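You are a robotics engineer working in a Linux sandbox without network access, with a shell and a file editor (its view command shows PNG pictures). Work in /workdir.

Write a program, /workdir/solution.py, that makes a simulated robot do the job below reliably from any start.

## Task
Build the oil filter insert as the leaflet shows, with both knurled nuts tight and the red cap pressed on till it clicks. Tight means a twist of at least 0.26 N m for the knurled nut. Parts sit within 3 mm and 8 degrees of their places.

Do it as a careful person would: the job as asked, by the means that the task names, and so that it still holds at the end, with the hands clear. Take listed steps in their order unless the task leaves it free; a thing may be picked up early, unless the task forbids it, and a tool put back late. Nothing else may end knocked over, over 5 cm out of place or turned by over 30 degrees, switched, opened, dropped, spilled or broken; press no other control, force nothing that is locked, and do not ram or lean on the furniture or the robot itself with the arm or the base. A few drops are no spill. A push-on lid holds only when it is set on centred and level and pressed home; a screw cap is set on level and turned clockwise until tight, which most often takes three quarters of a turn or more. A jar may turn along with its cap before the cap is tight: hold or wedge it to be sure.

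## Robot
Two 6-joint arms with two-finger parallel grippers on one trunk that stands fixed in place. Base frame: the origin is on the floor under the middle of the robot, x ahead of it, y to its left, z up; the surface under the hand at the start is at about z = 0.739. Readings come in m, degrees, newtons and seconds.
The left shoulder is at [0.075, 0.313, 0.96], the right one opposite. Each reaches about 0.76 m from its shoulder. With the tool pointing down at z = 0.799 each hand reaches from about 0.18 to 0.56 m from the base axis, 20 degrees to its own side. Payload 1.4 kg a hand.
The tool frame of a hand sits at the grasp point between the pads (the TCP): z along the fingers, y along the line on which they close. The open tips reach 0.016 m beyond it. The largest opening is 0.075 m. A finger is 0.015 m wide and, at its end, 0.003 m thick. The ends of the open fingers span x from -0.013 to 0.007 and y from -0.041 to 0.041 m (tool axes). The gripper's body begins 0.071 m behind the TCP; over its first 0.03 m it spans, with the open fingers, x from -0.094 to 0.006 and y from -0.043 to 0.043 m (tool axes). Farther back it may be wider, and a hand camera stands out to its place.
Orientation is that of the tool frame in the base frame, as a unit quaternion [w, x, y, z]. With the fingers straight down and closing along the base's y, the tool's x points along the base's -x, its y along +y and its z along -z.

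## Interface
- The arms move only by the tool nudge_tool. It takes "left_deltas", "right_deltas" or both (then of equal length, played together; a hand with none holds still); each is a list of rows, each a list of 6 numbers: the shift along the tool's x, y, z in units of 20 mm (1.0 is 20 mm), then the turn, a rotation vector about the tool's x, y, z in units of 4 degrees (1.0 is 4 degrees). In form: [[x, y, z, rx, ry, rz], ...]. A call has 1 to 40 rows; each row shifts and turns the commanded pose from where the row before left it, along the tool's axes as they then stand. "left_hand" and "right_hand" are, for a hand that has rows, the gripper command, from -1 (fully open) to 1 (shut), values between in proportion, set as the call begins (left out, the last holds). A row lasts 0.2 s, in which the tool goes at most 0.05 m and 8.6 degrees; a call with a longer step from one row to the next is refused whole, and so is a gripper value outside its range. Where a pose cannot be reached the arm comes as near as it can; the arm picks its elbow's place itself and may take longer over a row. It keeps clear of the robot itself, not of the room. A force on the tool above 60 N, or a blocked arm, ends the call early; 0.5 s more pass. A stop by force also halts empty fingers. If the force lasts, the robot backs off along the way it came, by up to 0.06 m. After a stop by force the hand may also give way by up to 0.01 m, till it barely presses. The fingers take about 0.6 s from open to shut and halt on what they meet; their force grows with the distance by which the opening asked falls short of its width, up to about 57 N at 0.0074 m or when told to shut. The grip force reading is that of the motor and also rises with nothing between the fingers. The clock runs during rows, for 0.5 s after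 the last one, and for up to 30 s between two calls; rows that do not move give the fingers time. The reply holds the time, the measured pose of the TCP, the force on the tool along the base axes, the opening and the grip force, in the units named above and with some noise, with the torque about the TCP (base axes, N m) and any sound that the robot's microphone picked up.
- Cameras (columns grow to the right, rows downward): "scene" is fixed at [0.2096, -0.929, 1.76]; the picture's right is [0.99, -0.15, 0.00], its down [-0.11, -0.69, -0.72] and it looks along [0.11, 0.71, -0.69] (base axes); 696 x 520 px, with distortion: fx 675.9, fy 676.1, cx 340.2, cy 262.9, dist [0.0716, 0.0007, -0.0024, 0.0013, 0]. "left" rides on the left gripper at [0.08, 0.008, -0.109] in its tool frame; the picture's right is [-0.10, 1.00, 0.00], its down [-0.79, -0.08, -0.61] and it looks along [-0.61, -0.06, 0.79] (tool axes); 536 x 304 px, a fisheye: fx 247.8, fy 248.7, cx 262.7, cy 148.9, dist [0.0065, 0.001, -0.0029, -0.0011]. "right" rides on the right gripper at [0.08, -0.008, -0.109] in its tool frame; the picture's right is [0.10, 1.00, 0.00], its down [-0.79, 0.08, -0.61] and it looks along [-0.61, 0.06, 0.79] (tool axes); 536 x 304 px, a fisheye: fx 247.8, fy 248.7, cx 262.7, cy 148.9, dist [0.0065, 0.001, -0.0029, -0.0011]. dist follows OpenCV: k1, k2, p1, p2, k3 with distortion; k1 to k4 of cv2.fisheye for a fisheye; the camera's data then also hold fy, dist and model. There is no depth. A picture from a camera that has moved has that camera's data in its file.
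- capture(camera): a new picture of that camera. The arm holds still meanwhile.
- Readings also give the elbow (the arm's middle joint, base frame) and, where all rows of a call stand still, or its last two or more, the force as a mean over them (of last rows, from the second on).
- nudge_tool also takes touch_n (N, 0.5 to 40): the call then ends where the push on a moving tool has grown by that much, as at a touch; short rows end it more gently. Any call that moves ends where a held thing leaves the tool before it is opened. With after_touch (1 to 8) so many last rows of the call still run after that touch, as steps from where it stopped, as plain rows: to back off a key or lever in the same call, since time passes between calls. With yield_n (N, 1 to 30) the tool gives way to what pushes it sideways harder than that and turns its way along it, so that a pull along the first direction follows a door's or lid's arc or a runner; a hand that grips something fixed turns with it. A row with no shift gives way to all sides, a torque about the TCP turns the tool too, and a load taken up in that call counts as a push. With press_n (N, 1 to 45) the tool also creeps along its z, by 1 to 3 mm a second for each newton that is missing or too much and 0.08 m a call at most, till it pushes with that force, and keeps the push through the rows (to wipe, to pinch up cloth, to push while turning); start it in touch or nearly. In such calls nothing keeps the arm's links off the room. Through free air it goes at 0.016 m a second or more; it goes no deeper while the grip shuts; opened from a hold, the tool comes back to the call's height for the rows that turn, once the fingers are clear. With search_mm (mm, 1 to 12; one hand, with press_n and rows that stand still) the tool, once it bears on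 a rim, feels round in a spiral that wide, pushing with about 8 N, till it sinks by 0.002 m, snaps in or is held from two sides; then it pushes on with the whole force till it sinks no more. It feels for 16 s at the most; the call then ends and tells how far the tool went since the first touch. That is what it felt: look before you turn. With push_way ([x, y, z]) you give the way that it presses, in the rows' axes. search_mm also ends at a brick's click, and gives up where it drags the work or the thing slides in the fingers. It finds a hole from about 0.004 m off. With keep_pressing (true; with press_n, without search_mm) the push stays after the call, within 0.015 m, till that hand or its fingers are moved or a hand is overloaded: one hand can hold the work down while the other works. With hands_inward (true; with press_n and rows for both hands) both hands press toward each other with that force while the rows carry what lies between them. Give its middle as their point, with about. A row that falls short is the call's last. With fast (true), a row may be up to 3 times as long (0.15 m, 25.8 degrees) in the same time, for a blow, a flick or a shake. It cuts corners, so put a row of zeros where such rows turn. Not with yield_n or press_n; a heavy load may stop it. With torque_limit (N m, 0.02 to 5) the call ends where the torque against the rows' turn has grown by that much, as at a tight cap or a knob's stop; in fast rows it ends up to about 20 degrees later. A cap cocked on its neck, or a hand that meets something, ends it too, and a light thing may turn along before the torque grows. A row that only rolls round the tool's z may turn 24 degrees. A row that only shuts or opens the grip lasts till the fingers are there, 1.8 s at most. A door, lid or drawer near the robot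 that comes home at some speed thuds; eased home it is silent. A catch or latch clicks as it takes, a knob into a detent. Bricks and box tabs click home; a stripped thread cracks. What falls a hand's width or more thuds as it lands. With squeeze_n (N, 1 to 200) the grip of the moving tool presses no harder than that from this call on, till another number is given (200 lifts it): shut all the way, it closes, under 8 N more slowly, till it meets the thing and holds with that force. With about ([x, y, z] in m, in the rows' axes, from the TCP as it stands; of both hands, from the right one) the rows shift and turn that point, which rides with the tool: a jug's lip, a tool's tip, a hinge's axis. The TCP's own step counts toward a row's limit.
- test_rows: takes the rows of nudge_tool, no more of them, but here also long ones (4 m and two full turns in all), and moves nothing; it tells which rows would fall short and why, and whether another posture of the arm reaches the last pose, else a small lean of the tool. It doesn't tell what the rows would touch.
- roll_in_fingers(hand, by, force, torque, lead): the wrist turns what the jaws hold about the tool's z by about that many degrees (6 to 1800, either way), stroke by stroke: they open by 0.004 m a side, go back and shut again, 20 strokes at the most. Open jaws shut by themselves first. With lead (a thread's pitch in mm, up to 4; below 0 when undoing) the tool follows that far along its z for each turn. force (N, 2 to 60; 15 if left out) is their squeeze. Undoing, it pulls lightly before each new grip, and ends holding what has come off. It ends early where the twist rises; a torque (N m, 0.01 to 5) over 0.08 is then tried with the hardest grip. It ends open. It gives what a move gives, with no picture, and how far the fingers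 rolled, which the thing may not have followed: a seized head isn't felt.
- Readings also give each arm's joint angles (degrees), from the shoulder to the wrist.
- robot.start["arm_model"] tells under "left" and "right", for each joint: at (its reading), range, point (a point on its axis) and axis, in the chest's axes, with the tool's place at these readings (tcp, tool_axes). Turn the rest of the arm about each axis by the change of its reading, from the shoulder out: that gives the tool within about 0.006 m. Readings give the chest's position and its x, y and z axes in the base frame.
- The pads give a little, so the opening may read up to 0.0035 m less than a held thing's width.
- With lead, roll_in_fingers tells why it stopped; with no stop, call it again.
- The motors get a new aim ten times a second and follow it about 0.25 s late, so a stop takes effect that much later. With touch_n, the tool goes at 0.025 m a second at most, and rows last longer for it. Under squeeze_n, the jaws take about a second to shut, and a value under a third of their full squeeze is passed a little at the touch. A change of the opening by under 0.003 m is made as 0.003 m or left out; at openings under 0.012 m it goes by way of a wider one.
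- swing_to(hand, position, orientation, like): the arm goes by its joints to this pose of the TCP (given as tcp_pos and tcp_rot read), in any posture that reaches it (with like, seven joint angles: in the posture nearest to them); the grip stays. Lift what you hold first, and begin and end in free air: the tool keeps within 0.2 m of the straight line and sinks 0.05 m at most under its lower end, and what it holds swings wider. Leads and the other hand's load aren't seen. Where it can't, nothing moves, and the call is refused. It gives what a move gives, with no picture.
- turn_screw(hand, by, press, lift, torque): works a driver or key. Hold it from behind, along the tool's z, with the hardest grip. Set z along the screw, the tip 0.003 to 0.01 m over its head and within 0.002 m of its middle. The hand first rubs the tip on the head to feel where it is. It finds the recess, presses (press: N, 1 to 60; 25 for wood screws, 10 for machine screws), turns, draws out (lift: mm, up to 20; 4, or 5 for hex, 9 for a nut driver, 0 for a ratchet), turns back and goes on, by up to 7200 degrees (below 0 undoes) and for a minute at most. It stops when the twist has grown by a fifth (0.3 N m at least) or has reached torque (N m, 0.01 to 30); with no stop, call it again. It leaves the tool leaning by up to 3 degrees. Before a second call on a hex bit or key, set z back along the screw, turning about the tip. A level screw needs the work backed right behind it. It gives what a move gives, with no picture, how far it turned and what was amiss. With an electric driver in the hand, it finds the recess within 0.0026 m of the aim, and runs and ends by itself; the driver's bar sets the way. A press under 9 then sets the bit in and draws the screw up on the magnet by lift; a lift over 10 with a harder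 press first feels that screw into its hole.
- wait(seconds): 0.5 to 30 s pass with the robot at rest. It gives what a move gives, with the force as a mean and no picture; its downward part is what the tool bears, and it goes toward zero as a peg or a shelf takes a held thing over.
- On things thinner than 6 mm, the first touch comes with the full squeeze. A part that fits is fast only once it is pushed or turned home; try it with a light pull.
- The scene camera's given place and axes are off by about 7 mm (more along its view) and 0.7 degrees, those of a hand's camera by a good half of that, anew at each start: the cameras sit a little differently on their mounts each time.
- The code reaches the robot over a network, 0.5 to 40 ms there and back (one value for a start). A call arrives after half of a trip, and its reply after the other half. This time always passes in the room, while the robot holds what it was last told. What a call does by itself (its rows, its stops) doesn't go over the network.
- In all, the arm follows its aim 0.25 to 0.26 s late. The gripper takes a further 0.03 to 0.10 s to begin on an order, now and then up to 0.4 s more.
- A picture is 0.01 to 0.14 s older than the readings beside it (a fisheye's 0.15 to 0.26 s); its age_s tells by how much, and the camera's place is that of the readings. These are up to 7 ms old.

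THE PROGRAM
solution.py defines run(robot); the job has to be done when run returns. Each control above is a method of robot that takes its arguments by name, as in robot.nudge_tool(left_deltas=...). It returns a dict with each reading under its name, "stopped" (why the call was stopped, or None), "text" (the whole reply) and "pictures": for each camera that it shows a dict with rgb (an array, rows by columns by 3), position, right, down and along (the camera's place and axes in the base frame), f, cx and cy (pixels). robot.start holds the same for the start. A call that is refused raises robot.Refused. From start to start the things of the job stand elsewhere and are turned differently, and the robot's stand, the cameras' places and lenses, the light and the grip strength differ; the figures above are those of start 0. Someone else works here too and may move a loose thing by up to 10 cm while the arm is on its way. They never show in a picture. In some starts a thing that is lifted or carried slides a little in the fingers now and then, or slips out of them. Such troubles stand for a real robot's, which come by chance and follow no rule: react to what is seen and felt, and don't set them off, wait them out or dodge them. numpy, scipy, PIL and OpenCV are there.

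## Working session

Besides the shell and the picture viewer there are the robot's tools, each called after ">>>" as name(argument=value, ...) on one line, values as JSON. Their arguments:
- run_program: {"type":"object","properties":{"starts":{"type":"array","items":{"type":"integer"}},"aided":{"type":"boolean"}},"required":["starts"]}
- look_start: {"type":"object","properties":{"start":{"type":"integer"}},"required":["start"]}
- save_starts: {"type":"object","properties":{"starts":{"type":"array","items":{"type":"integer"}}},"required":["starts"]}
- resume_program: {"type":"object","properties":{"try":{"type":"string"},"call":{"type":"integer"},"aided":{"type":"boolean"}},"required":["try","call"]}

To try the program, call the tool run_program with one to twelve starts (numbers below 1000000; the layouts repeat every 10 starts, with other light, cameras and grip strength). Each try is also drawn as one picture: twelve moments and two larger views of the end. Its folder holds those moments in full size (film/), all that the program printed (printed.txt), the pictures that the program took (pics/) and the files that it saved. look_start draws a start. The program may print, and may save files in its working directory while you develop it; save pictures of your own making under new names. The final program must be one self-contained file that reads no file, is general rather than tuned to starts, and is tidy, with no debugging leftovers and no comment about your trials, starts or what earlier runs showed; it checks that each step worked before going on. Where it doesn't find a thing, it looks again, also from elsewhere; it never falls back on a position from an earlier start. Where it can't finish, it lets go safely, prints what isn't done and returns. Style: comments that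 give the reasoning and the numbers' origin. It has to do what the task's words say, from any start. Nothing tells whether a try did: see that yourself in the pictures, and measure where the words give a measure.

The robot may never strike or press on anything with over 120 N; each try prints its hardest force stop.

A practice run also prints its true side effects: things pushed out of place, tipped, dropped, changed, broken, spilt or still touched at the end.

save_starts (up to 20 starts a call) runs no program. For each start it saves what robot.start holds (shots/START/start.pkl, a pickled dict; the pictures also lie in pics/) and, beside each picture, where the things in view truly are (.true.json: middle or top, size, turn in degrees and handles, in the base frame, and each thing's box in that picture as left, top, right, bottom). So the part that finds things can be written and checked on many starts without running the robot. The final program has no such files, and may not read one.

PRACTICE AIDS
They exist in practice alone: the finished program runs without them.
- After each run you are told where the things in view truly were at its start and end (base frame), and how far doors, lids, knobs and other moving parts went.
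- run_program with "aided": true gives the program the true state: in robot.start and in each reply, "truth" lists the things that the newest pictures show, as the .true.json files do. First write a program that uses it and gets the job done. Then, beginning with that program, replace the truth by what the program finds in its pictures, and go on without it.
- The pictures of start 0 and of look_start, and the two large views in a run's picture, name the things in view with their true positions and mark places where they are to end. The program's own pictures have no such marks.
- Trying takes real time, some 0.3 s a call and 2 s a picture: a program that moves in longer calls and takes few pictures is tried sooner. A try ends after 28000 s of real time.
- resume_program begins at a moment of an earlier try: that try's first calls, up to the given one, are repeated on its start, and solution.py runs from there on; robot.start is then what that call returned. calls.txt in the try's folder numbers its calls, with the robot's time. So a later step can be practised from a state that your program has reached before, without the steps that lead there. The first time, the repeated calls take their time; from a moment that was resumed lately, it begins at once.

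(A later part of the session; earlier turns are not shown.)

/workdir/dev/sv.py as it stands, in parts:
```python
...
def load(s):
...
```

>>> resume_program(try="090_start105", call=1141, aided=true)

```text
start 105: the program ran to its end; ended at 2749 s after 282 calls; force stops 0; side effects: none; picture: runs/102_start105/film.png
truly, at the start (base frame, m): filter candle middle [0.449, 0.223, 0.809], turned -86.0 degrees; filter candle middle [0.504, 0.227, 0.809], turned -86.0 degrees; filter candle middle [0.453, 0.167, 0.809], turned -86.0 degrees; filter candle middle [0.509, 0.171, 0.809], turned -86.0 degrees; filter candle middle [0.376, -0.137, 0.809], turned -101.0 degrees; filter candle middle [0.431, -0.148, 0.809], turned -101.0 degrees; filter candle middle [0.365, -0.192, 0.809], turned -101.0 degrees; filter candle middle [0.42, -0.203, 0.809], turned -101.0 degrees; distance tube middle [0.472, 0.423, 0.819], turned -123.0 degrees; distance tube middle [0.408, 0.326, 0.819], turned -123.0 degrees; bronze bush middle [0.608, 0.251, 0.752], turned -173.0 degrees; drive shaft middle [0.44, 0.375, 0.823], turned -123.0 degrees; top plate middle [0.529, -0.34, 0.748], turned 98.0 degrees; gear wheel middle [0.367, 0.057, 0.744], turned 125.0 degrees; retaining cap middle [0.385, 0.173, 0.745], turned -123.0 degrees; knurled nut middle [0.578, 0.192, 0.745], turned 106.0 degrees
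truly, at the end (base frame, m): filter candle middle [0.578, 0.063, 0.825], turned -109.0 degrees; filter candle middle [0.507, 0.067, 0.825], turned -69.0 degrees; filter candle middle [0.502, -0.03, 0.825], turned -139.0 degrees; filter candle middle [0.481, 0.002, 0.825], turned -89.0 degrees; filter candle middle [0.572, -0.034, 0.825], turned -94.0 degrees; filter candle middle [0.484, 0.039, 0.825], turned -80.0 degrees; distance tube middle [0.536, -0.043, 0.827], turned -169.0 degrees; bronze bush middle [0.539, 0.017, 0.775], turned -169.0 degrees; drive shaft middle [0.539, 0.016, 0.843], turned -96.0 degrees; top plate middle [0.539, 0.016, 0.888], turned 87.0 degrees; gear wheel middle [0.539, 0.016, 0.907], turned 176.0 degrees; retaining cap middle [0.539, 0.016, 0.922], turned -84.0 degrees; knurled nut middle [0.543, 0.077, 0.891], turned 85.0 degrees; knurled nut middle [0.536, -0.043, 0.891], turned 32.0 degrees; red hydraulic hose middle [0.398, -0.475, 0.742]; shaft holder middle [0.44, 0.375, 0.765], turned -123.0 degrees
Looking again, since the cap was knocked off the shaft.
Looking again, since the right arm was stopped in row 7 (right hand): the arm was blocked (hand on something outside); the commanded pose is now the measured one.
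Looking again, since the right arm fell short.
Looking again, since the left arm was stopped in row 7 (left hand): the arm was blocked; the commanded pose is now the measured one.
Looking again, since the left arm fell short.
The oil filter insert is built.
```

```bash
cd /workdir/dev && cat ../runs/102_start105/log.txt; cat t116.py; cat lg.py
```

```text
1121 cap r 35/8  seen -0.2,2.5,0.2 92 at 0.1,0.5,1.4 grip -0.5,0.3,-0.4 71  grip -0.2,-0.0,0.3 93  hover -0.5,-0.1,13.9 end 0.5,0.0,-0.3 TROUBLE 1148 the cap was knocked off the shaft
1198 stock 16 seat cap -1.1,-0.5,0.5 42 seat gear -0.6,0.1,0.7 77 seat nut -0.2,-0.1,0.3 85 seat nut -0.8,-0.0,1.0 86 found cand -130.8,-195.3,-1.5 94 found cand -72.3,176.1,-0.1 90 found shaf -122.0,350.8,0.2 99 found cap -155.8,-395.3,0.1 84 lacking []
 sought cap -154.3,-394.3,6.9 180 70 1207 cap r 145/8 STOPOVER seen -2.3,0.0,-0.3 67 at -0.8,-0.1,0.6 grip -1.7,0.4,1.0 60  grip 1.0,-0.2,-1.3 67  hover -0.1,-0.3,3.8 end 0.3,0.3,1.2 sought cap -58.0,-362.9,8.3 86 62 
1238 cap r 70/8 STOPOVER seen -2.3,-0.5,0.2 69 at -0.2,-0.4,0.2 grip -0.5,0.7,-0.8 64  grip 0.2,-0.0,-0.1 59  hover 1.3,-0.3,4.1 end -0.9,-0.5,0.4 sought cap -180.2,-391.8,8.6 86 65 
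1268 cap r 60/8  seen -1.4,-0.1,0.2 76 at -0.8,0.0,0.1 grip 0.8,-0.9,-0.5 71  grip -0.0,-0.5,-0.0 64  hover 0.5,-0.0,13.7 end 1.0,-0.1,0.5 seen -1.0,0.4,0.1 78
 seen -1.2,-0.0,-0.4 91 at -0.9,0.2,-1.7 43 -1.4,0.5,-1.0 TROUBLE 1303 the right arm was stopped in row 7 (right hand): the arm was blocked (hand on something outside); the commanded pose is now the measured one
 seen 1.8,1.3,0.5 80 TROUBLE 1308 the right arm fell short
1358 stock 16 seat cap 0.5,-0.6,2.4 93 seat nut 0.1,-0.7,0.2 83 seat nut -1.1,-0.2,1.7 81 found cand -130.3,-196.1,-1.2 90 found cand -71.3,176.0,-1.0 89 found shaf -121.8,350.9,0.3 98 lacking []
 seen -0.6,0.6,-0.4 91 at -0.5,-0.6,0.2 TROUBLE 1367 the left arm was stopped in row 7 (left hand): the arm was blocked; the commanded pose is now the measured one
 seen -0.8,0.2,-0.7 86 TROUBLE 1373 the left arm fell short
1422 stock 16 seat cap -0.0,-1.3,0.0 91 seat nut 0.1,-0.7,0.5 77 seat nut 0.7,-0.2,0.1 75 found cand -130.7,-195.6,-0.3 91 found cand -72.2,176.1,-0.2 87 found shaf -122.0,351.0,-0.1 98 lacking []
import pickle,sys,numpy as np
L=pickle.load(open('../runs/%s/log.pkl'%sys.argv[1],'rb'));lo,hi=map(int,sys.argv[2:4])
f=lambda v,k=1:','.join('%.0f'%(x*k) for x in v)
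for n,k,a,r in L:
    if lo<=n<=hi and k=='nudge_tool':
        h='left' if 'left_deltas' in a else 'right'
        T={t['name'].split()[-1]:t for t in r.get('truth') or []}
        print(n,len(a[h+'_deltas']),'tcp',f(r[h+'_tcp_pos'],1e3),'F',f(r[h+'_ft_force']),'w%.1f'%(r[h+'_width']*1e3),*['%s %s t%s y%s'%(x[0],f(T[x]['centre'],1e3),T[x].get('tilt'),T[x].get('yaw')) for x in sys.argv[4:] if x in T],r.get('heard') or '',(r.get('stopped') or '')[:90])
import sys,re
keep=False
for r in sys.argv[1:]:
    print('==',r)
    for l in open('/workdir/runs/%s/log.txt'%r):
        if re.match(r'\d+ stock',l) or ' stock ' in l:
            l=re.sub(r' (seat|slot|found) .{3,4} \S+ \d+','',l);l=re.sub(r' leaflet( \S+){4}','',l)
            if l.strip().endswith('[]') and len(l)<30: continue
        elif not re.search('TROUBLE|DROP|sought|STOPOVER|GIVEUP|caught',l) and not keep: continue
        keep='sought' in l and 'askew' not in l
        print(re.sub(r' askew \S+','',l.strip())[:330])
```

View /workdir/runs/102_start105/film.png

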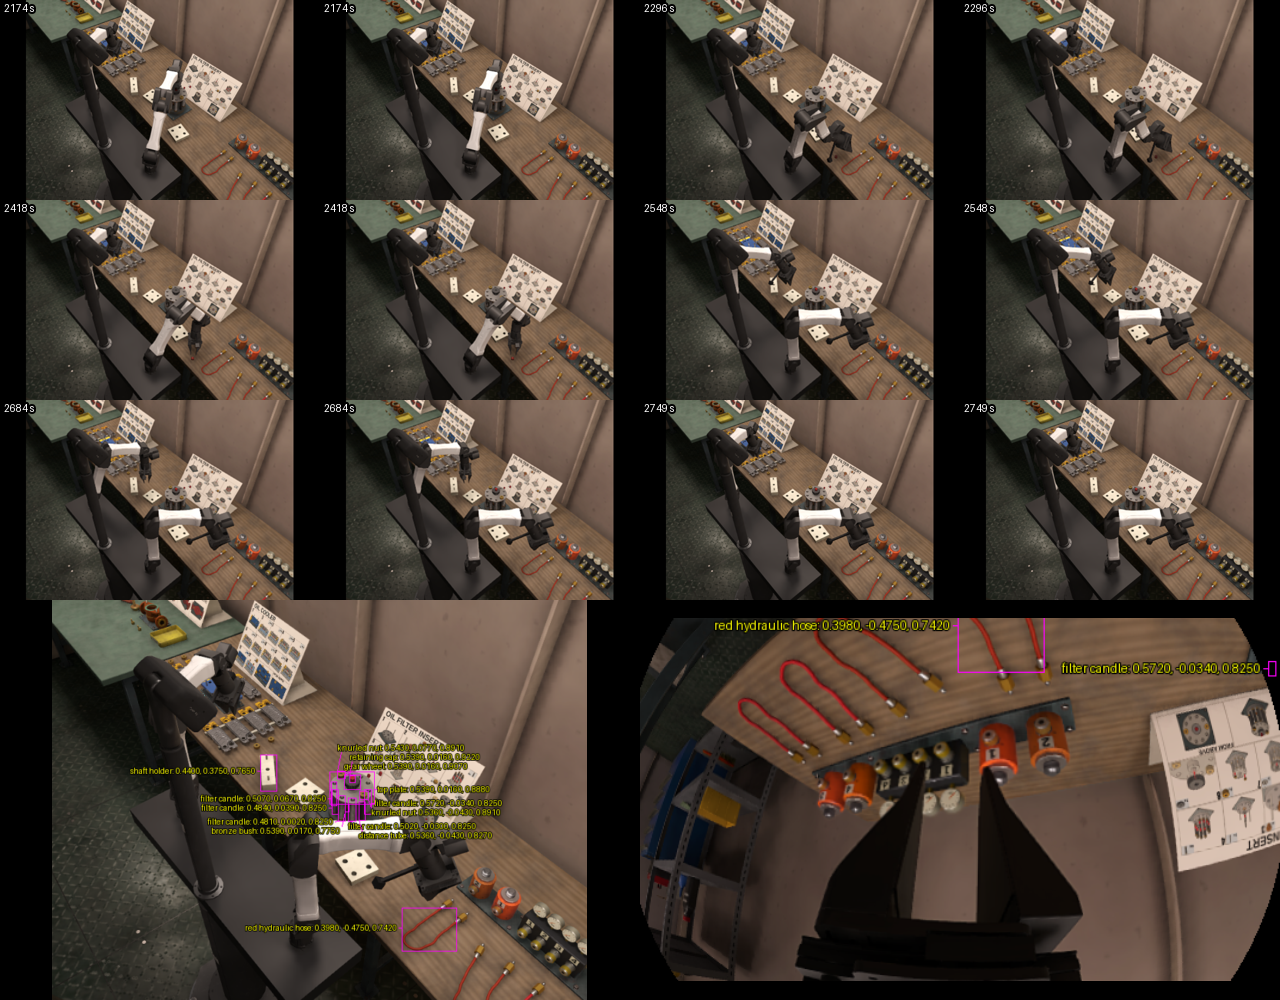

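```bash
cd /workdir/dev && python t116.py 102_start105 1296 1312 cap shaft; python t116.py 102_start105 1362 1378 cap shaft; python - <<'E'
import pickle,numpy as np
np.set_printoptions(precision=2,suppress=True,linewidth=200)
L=pickle.load(open('../runs/102_start105/log.pkl','rb'))
for n,k,a,r in L:
    if k=='nudge_tool' and a.get('fast'):
        h='left' if 'left_deltas' in a else 'right'
        print(n,h,r['clock']);print(np.array(a[h+'_deltas']));print(r['text'][:600]);print(r[h+'_joint angles'] if h+'_joint angles' in r else [k for k in r])
E
sed -n 1,230p ../src/f_arm.py
```

```text
1296 5 tcp 533,15,940 F 4,2,1 w23.7 c 539,17,923 t0 y-78.0 s 539,17,844 t0 y-96.0  
1297 4 tcp 533,14,934 F -1,-1,1 w23.7 c 539,17,923 t0 y-78.0 s 539,17,844 t0 y-96.0  
1298 6 tcp 534,14,934 F -0,-1,-0 w16.6 c 539,17,923 t1 y-78.0 s 539,17,843 t0 y-96.0  
1299 9 tcp 534,15,932 F 0,-1,0 w16.8 c 539,17,922 t1 y-78.0 s 539,17,844 t0 y-96.0  
1302 4 tcp 535,12,932 F 0,1,0 w16.8 c 539,16,922 t1 y-78.0 s 539,17,844 t0 y-96.0  
1303 11 tcp 534,14,932 F -4,-2,3 w16.8 c 540,17,924 t1 y-78.0 s 539,17,844 t0 y-96.0  stopped in row 7 (right hand): the arm was blocked (hand on something outside); the comman
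1304 4 tcp 534,14,931 F -3,-2,2 w26.7 c 539,16,923 t0 y-78.0 s 539,17,844 t0 y-96.0  
1305 9 tcp 526,7,953 F -3,-2,-0 w26.7 c 539,17,923 t0 y-78.0 s 539,17,843 t0 y-96.0  
1308 32 tcp 322,-487,1052 F 1,-1,1 w26.7 c 539,17,923 t0 y-78.0 s 539,17,843 t0 y-96.0  
1309 7 tcp 320,-485,1039 F 1,-0,2 w26.7 c 539,17,923 t0 y-78.0 s 539,17,843 t0 y-96.0  
1310 14 tcp 416,273,989 F -2,0,-1 w35.9 c 539,17,923 t0 y-78.0 s 539,17,843 t0 y-96.0  
1363 8 tcp 528,12,959 F 0,-1,0 w23.7 c 539,17,923 t0 y-78.0 s 539,17,843 t0 y-96.0  
1364 4 tcp 528,12,951 F -0,1,1 w23.7 c 539,17,923 t0 y-78.0 s 539,17,843 t0 y-96.0  
1365 4 tcp 529,12,948 F 1,0,1 w23.7 c 539,17,923 t0 y-78.0 s 539,17,843 t0 y-96.0  
1366 6 tcp 529,12,947 F -3,1,-1 w16.8 c 539,16,923 t1 y-81.0 s 539,17,844 t0 y-96.0  
1367 9 tcp 528,10,942 F -9,6,8 w16.6 c 539,16,922 t1 y-84.0 s 539,16,844 t0 y-96.0 snap stopped in row 7 (left hand): the arm was blocked; the commanded pose is now the measured 
1368 4 tcp 528,9,942 F -2,1,4 w26.7 c 540,16,922 t0 y-84.0 s 539,16,844 t0 y-96.0  
1369 9 tcp 523,12,965 F -2,1,-0 w26.7 c 539,16,922 t0 y-84.0 s 539,16,843 t0 y-96.0  
1372 7 tcp 505,20,985 F 4,-2,2 w26.7 c 539,16,922 t0 y-84.0 s 539,16,843 t0 y-96.0  
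1373 21 tcp 491,285,967 F -0,-0,-0 w26.7 c 539,16,922 t0 y-84.0 s 539,16,843 t0 y-96.0  
1374 19 tcp 398,299,970 F 1,0,-1 w26.7 c 539,16,922 t0 y-84.0 s 539,16,843 t0 y-96.0  
1377 11 tcp 519,281,983 F -3,0,-1 w26.7 c 539,16,922 t0 y-84.0 s 539,16,843 t0 y-96.0  
1141 right 2178.6
[[ 3.51 -0.12  1.44  0.13  3.38 -0.04]
 [ 3.2  -0.11  1.5   0.13  3.38 -0.03]
 [ 2.89 -0.1   1.52  0.13  3.38 -0.03]
 [ 2.58 -0.09  1.49  0.13  3.38 -0.02]
 [ 0.    0.    0.    0.    0.    0.  ]
 [-2.16  0.07 -2.05 -0.13 -3.38  0.02]
 [-2.45  0.08 -2.15 -0.13 -3.38  0.03]
 [-2.76  0.09 -2.2  -0.13 -3.38  0.03]
 [-3.07  0.09 -2.22 -0.13 -3.38  0.04]]
clock: 2178.6
left_tcp_pos: [0.3533, 0.4598, 1.0436]
left_tcp_rot: [0.237, -0.229, 0.942, 0.057]
left_ft_force: [0.3, -0.1, -0.6]
left_ft_torque: [0.01, 0.0, 0.04]
left_width: 0.0359
left_finger_force: 0.1
left_joint angles: [-28.9, -1.6, 0.0, 93.4, 60.0, 89.2, -1.3]
left_elbow: [0.071, 0.3058, 1.2241]
right_tcp_pos: [0.5359, 0.0129, 0.9367]
right_tcp_rot: [0.285, -0.247, 0.922, 0.086]
right_ft_force: [-12.3, -7.7, -4.1]
right_ft_torque: [0.03, -0.09, -0.08]
right_width: 0.0161
right_finger_force: 54.8
right_joint angles: [33.3, 48.7, 0.0, 49.3, 47.4, 90.8, 3.0]
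right_elbow: [0.2429, -0.1799, 
[33.3, 48.7, 0.0, 49.3, 47.4, 90.8, 3.0]
1299 right 2495.8
[[ 4.07 -0.16  1.09  0.15  3.75 -0.04]
 [ 3.73 -0.15  1.2   0.15  3.75 -0.03]
 [ 3.38 -0.13  1.25  0.15  3.75 -0.02]
 [ 3.04 -0.12  1.25  0.16  3.75 -0.01]
 [ 0.    0.    0.    0.    0.    0.  ]
 [-2.61  0.1  -1.99 -0.16 -3.75  0.01]
 [-2.94  0.11 -2.09 -0.15 -3.75  0.02]
 [-3.29  0.12 -2.13 -0.15 -3.75  0.03]
 [-3.65  0.13 -2.11 -0.15 -3.75  0.04]]
clock: 2495.8
left_tcp_pos: [0.3548, 0.4591, 1.0449]
left_tcp_rot: [0.239, -0.224, 0.943, 0.058]
left_ft_force: [1.4, -0.7, 0.6]
left_ft_torque: [0.0, -0.04, -0.01]
left_width: 0.0359
left_finger_force: 0.0
left_joint angles: [-28.5, -1.6, 0.0, 93.2, 59.9, 89.2, -1.6]
left_elbow: [0.071, 0.3061, 1.2239]
right_tcp_pos: [0.5338, 0.0147, 0.9325]
right_tcp_rot: [0.33, -0.245, 0.905, 0.105]
right_ft_force: [0.3, -0.8, 0.5]
right_ft_torque: [-0.06, 0.05, 0.03]
right_width: 0.0168
right_finger_force: 55.0
right_joint angles: [33.5, 41.2, 0.0, 65.9, 32.3, 90.6, 3.1]
right_elbow: [0.222, -0.193, 1.1591
[33.5, 41.2, 0.0, 65.9, 32.3, 90.6, 3.1]
1303 right 2500.1
[[ 3.98 -0.14  1.04  0.14  3.65 -0.07]
 [ 3.66 -0.13  1.15  0.14  3.65 -0.06]
 [ 3.33 -0.12  1.2   0.15  3.65 -0.05]
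 [ 3.   -0.11  1.21  0.15  3.65 -0.04]
 [ 2.68 -0.1   1.16  0.15  3.65 -0.03]
 [ 0.    0.    0.    0.    0.    0.  ]
 [-2.31  0.07 -1.8  -0.15 -3.65  0.03]
 [-2.6   0.08 -1.93 -0.15 -3.65  0.04]
 [-2.92  0.09 -2.01 -0.15 -3.65  0.05]
 [-3.25  0.1  -2.04 -0.14 -3.65  0.06]
 [-3.59  0.11 -2.02 -0.14 -3.65  0.07]]
clock: 2500.1
left_tcp_pos: [0.355, 0.4594, 1.0449]
left_tcp_rot: [0.24, -0.225, 0.943, 0.058]
left_ft_force: [0.5, 0.3, 0.8]
left_ft_torque: [0.01, -0.01, -0.04]
left_width: 0.0359
left_finger_force: 0.1
left_joint angles: [-28.6, -1.6, 0.0, 93.2, 59.8, 89.2, -1.6]
left_elbow: [0.071, 0.3061, 1.2239]
right_tcp_pos: [0.5344, 0.0143, 0.9317]
right_tcp_rot: [0.333, -0.243, 0.905, 0.106]
right_ft_force: [-3.6, -1.8, 2.7]
right_ft_torque: [-0.02, 0.08, -0.07]
right_width: 0.0168
right_finger_force: 55.1
right_joint angles: [33.4, 41.1, 0.0, 66.5, 31.6, 90.5, 3.1]
right_elbow: [0.222, -0.193, 1.159
[33.4, 41.1, 0.0, 66.5, 31.6, 90.5, 3.1]
1367 left 2638.1
[[ 4.46  0.14  0.53 -0.11  3.99  0.09]
 [ 4.15  0.12  0.69 -0.11  3.99  0.07]
 [ 3.82  0.11  0.79 -0.11  3.99  0.05]
 [ 3.49  0.1   0.82 -0.11  3.99  0.03]
 [ 0.    0.    0.    0.    0.    0.  ]
 [-3.13 -0.08 -1.75  0.11 -3.99 -0.03]
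 [-3.46 -0.09 -1.81  0.11 -3.99 -0.05]
 [-3.8  -0.09 -1.8   0.11 -3.99 -0.07]
 [-4.14 -0.1  -1.74  0.11 -3.99 -0.09]]
clock: 2638.1
left_tcp_pos: [0.5283, 0.01, 0.9425]
left_tcp_rot: [0.4, 0.226, 0.881, -0.116]
left_ft_force: [-8.7, 5.5, 8.0]
left_ft_torque: [0.15, 0.16, 0.01]
left_width: 0.0166
left_finger_force: 55.2
left_joint angles: [31.9, 29.9, 0.0, 86.6, 14.2, 91.0, 2.7]
left_elbow: [0.1891, 0.22, 1.1889]
right_tcp_pos: [0.3205, -0.4851, 1.0361]
right_tcp_rot: [0.206, 0.293, 0.931, -0.064]
right_ft_force: [-0.6, 1.3, -1.5]
right_ft_torque: [0.0, 0.08, -0.01]
right_width: 0.0267
right_finger_force: 0.1
right_joint angles: [-35.5, -2.0, 0.0, 94.6, 62.5, 89.7, -0.4]
right_elbow: [0.0688, -0.306, 1.224]
le
[31.9, 29.9, 0.0, 86.6, 14.2, 91.0, 2.7]

# ---------------------------------------------------------------- one arm

class Arm:
    """Moves one arm in the world. Postures q are joint readings, with the right arm's signs."""
    ROW_SHIFT, ROW_TURN = 28 * MM, 6 * DEG  # well inside a row's limits of 50 mm and 8.6 degrees
    # Friction lets a motor trail its aim by up to SLACK, and its gears let the link trail the
    # motor by up to LASH. Both were measured by moving the joints to and fro.
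    SLACK = np.array([0.12, 0.3, 0.2, 0.17, 0.17, 0.15]) * DEG
    LASH = np.array([0.115, 0, 0, 0, 0.07, 0.04]) * DEG
    STIFFNESS = np.array([80, 80, 80, 10, 10, 10])  # N m per radian, from torque against deflection
    REST = 3  # still rows at the end of a move; with fewer the arm is still swinging when read

    def __init__(self, robot, name, world, sounds):
        self.robot, self.name, self.side = robot, name, 1 if name == "left" else -1
        self.foot = np.array(robot.start["chest position"]) + [0.06, 0.3 * self.side, 0]
        self.lash, self.opening = np.zeros(6), OPEN
        self.load = 0.0  # the upward force on the held thing, or with the fingertips, that the aim allows for
        self.sounds = sounds  # both arms add to this list what the microphone picks up
        self.read(robot.start)
        self.forget_aim()
        self.first_picture = robot.start["pictures"][name]
        mount = inv(self.read_pose) @ given_pose(self.first_picture)
        self.model = ArmModel(pose(self.foot - world), mount)
        self.held, self.grip = None, None  # the thing in the fingers, and its pose in the tool's frame

    def read(self, reply):
        """Takes in a reply. Joint angles and tool pose are both rounded, so they are merged."""
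        self.reply = reply
        self.width = reply[self.name + "_width"]
        self.sounds += reply["heard"].split(", ") if reply.get("heard") else []
        w, *xyz = reply[self.name + "_tcp_rot"]
        self.read_pose = pose(reply[self.name + "_tcp_pos"], Rotation.from_quat([*xyz, w]).as_matrix())
        q = np.delete(reply[self.name + "_joint angles"], 2) * DEG
        if self.side > 0:
            q = q * [-1, 1, 1, 1, -1, -1] + [0, 0, 0, 0, np.pi, 0]
        T, points, axes = chain(q)
        J = motion_per_joint(points, axes, T[:3, 3])
        rounding = np.diag(np.r_[[0.1 * MM] * 3, [0.04 * DEG] * 3] ** 2) / (0.035 * DEG) ** 2
        self.motors = q + J.T @ np.linalg.solve(J @ J.T + rounding, offset(self.read_pose, shifted(T, self.foot)))

    @property
    def q(self):
        return self.motors - self.lash

    @property
    def lead(self):
        return self.slack + self.lash

    @property
    def tool(self):
        return self.model.tool(self.q)

    @property
    def carried(self):
        return self.tool @ self.grip

    def send(self, postures, opening=None, **options):
        """One row for each posture. Tells whether a torque limit ended the move."""
        if opening is not None:
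            self.opening = opening
            options[self.name + "_hand"] = float(np.clip(1 - 2 * opening / OPEN, -1, 1))
        for first in range(0, len(postures), 40):
            part = np.vstack([self.aim, postures[first:first + 40]])
            T = chain(part)[0]
            steps = inv(T[:-1]) @ T[1:]
            rows = np.c_[steps[:, :3, 3] / (20 * MM), rot_log(steps[:, :3, :3]) / (4 * DEG)]
            options[self.name + "_deltas"] = rows.round(5).tolist()
            before = self.motors
            try:
                self.read(self.robot.nudge_tool(**options))
            except self.robot.Refused as refusal:
                raise Trouble(f"the {self.name} arm refused a move: {refusal}") from refusal
            self.take_up(part, before)
            stopped = self.reply["stopped"]
            if stopped:
                self.forget_aim()
            self.check_hold()
            if stopped and "torque_limit" not in options:
                raise Trouble(f"the {self.name} arm was {stopped}")
            if stopped:
                return True
        return False

    def check_hold(self):
        if self.held and self.width < 6 * MM:
            name, self.held, self.load = self.held.shape.name, None, 0.0
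            raise Trouble(f"the {name} slipped out of the fingers")

    def take_up(self, aims, before):
        """Keeps track of slack and lash along a path of aims, which moved the motors from before."""
        path = []
        for aim in aims[1:]:
            self.aim, self.slack = aim, np.clip(self.slack + aim - self.aim, -self.SLACK, self.SLACK)
            path.append(aim - self.slack)
        for step in np.diff([before, *(path - path[-1] + self.motors)], axis=0):
            self.lash = np.clip(self.lash + step, -self.LASH, self.LASH)

    def forget_aim(self):
        """After a stop, the robot aims at where the arm is."""
        self.aim, (self.slack, self.droop) = self.motors, np.zeros((2, 6))
        self.load = max(self.load, 0.0)

    def strain(self, q):
        """How far the soft joints give way to the load at the posture q."""
        T, points, axes = self.model.links(q)
        at = point(T @ self.grip, self.held.shape.height / 2 * EZ) if self.held else point(T, FINGERTIP)
        return motion_per_joint(points, axes, at)[2] * self.load / self.STIFFNESS

    @property
    def meant(self):
        """The posture that the aim stands for; droop is by how much the arm misses it."""
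        return self.aim - self.lead - self.strain(self.q)

    @property
    def target(self):
        """Where the tool would be if nothing but the load acted on it."""
        return self.model.tool(self.meant - self.droop)

    def bear(self, load, step=1.0):
        """Takes up a load by step newtons a row, without moving. A load below 0 presses down."""
        rows, unloaded = int(abs(load - self.load) / step) + 2, self.aim - self.strain(self.q)
        self.load = load
        ramp = list(np.linspace(self.aim, unloaded + self.strain(self.q), rows))
        return self.send(ramp[1:] + ramp[-1:] * self.REST)

    def push(self, force):
        """Presses down with that force for a moment. Kept up, more than 30 N count as a blocked arm.
        The rows are long, but only strain the soft joints: the hand itself hardly moves."""
        unloaded, self.load = self.aim - self.strain(self.q), -force
        peak, self.load = unloaded + self.strain(self.q), 0.0
        ramp = list(np.linspace(unloaded, peak, int(self.row_count(unloaded, peak) / 3.5) + 2))
        self.send(ramp[1:] + ramp[::-1], fast=True)

    def rest(self, rows=1, **options):
        return self.send([self.aim] * rows, **options)

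    def row_count(self, a, b):
        """How many rows at full speed the way from the posture a to b takes."""
        T = chain(np.linspace(a, b, 9))[0]
        steps = inv(T[:-1]) @ T[1:]
        return 8 * max(norm(steps[:, :3, 3], axis=1).max() / self.ROW_SHIFT,
                       norm(rot_log(steps[:, :3, :3]), axis=1).max() / self.ROW_TURN)

    def rows_to(self, a, b):
        """Postures from a to b that start and end gently."""
        speed = np.r_[0.3, 0.7, np.ones(int(self.row_count(a, b))), 0.7, 0.3]
        return list(a + np.outer(np.cumsum(speed) / speed.sum(), b - a))

    def follow(self, corners, **options):
        """Goes through free air by way of these postures."""
        corners = [self.aim, *(q + self.strain(q) for q in corners)]
        rows = [q for a, b in zip(corners, corners[1:]) for q in self.rows_to(a, b)]
        self.send(rows + rows[-1:] * self.REST, **options)
        if abs(self.q - self.meant).max() > 4 * DEG:
            self.forget_aim()
            raise Trouble(f"the {self.name} arm fell short")
        # The robot's own aim is not told, and rounding lets this copy of it drift.
        self.aim = self.aim + (0.1 if self.held else 0.4) * (self.q - self.meant)
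        self.droop = self.meant - self.q

    def line(self, T, start, step):
        """Poses along the straight line from the pose start to T."""
        d = offset(T, start)
        count = int(max(norm(d[:3]) / step, norm(d[3:]) / self.ROW_TURN) + 0.999) or 1
        return [moved(start, d * k / count) for k in range(1, count + 1)]

    def aims_for(self, poses):
        """The aims that take the tool through the poses. They lead it by the dead band."""
        q, room = self.model.joints(np.array([self.target, *poses]))
        if room[1:].min() < min(room[0], 0) - 1 * DEG:
            raise Trouble(f"the {self.name} arm does not reach there")
        rows, lead, most = [], self.lead, self.SLACK + self.LASH
        for posture, step in zip(q[1:], np.diff(q, axis=0)):
            lead = np.clip(lead + 8 * step, -most, most)
            rows.append(self.meant + posture - q[0] + lead + self.strain(posture))
        return rows

    def trace(self, poses, **options):
        """Takes the tool through the poses, one a row."""
        rows = self.aims_for(poses)
        return self.send(rows + rows[-1:] * self.REST, **options)

    def land(self, T):
        """Goes to T in three rows and hands the held thing's weight over to what is under it there.
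        Otherwise the soft wrist would spring up when it lets go."""
        rows = self.aims_for([moved(self.target, offset(T, self.target) * k / 3) for k in (1, 2, 3, 3)])
        rows.append(rows[-1] - self.strain(self.model.joints(T)[0]))
        self.load = 0.0
        self.send(rows)

    def glide(self, T, step=8 * MM, **options):
        """Goes along a straight line to T, by at most step a row."""
        return self.trace(self.line(T, self.target, step), **options)

    def approach(self, T, legs, back=None):
        """Glides to T through free air. Every call ends half a millimetre off at random, so the
        droop is averaged over stops at these distances (mm) before T; going back would add slack."""
        back = unit(self.target[:3, 3] - T[:3, 3]) if back is None else back
        for count, left in enumerate((*legs, 0)):
            self.glide(shifted(T, back * left * MM))
            self.droop = self.droop + (self.meant - self.q - self.droop) / (1.4 + 0.5 * count)

    def view(self, picture):
        return View(picture, self.model.camera(self.q), hand_blockers(self.width, self.model.mount))

    def look(self):
        """A new picture. It is a quarter of a second old, so the arm first stands that long."""
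        self.read(self.robot.wait(seconds=0.5))
        self.check_hold()
        return self.view(self.robot.capture(camera=self.name)["pictures"][self.name])

    def balls(self, q, width, loaded=True):
        """The hand, the arm's links and the held thing as balls in the world, for each posture."""
        T, points, axes = self.model.links(q)
        own = hand_balls(width)
        if self.held and loaded:
            load = self.held.shape.balls
            own = np.vstack([own, np.c_[apply(self.grip, load[:, :3]), load[:, 3]]])
        motor = points[..., 4:5, :] - 50 * MM * axes[..., 4:5, :]  # the fifth joint's stands out by 80 mm
        centres = np.concatenate([apply(T, own[:, :3]), LINK_BALLS @ points[..., 1:5, :], motor], -2)
        return centres, np.r_[own[:, 3], [LINK_RADIUS] * (len(LINK_BALLS) + 1)]


# Balls on the links, as blends of shoulder, elbow, wrist and the hand's hub.
LINK_RADIUS = 45 * MM
LINK_BALLS = np.vstack([np.linspace([0.4, 0.6, 0, 0], [0, 1, 0, 0], 2),
                        np.linspace([0, 0.8, 0.2, 0], [0, 0, 1, 0], 5), [0, 0, 0.5, 0.5]])
```

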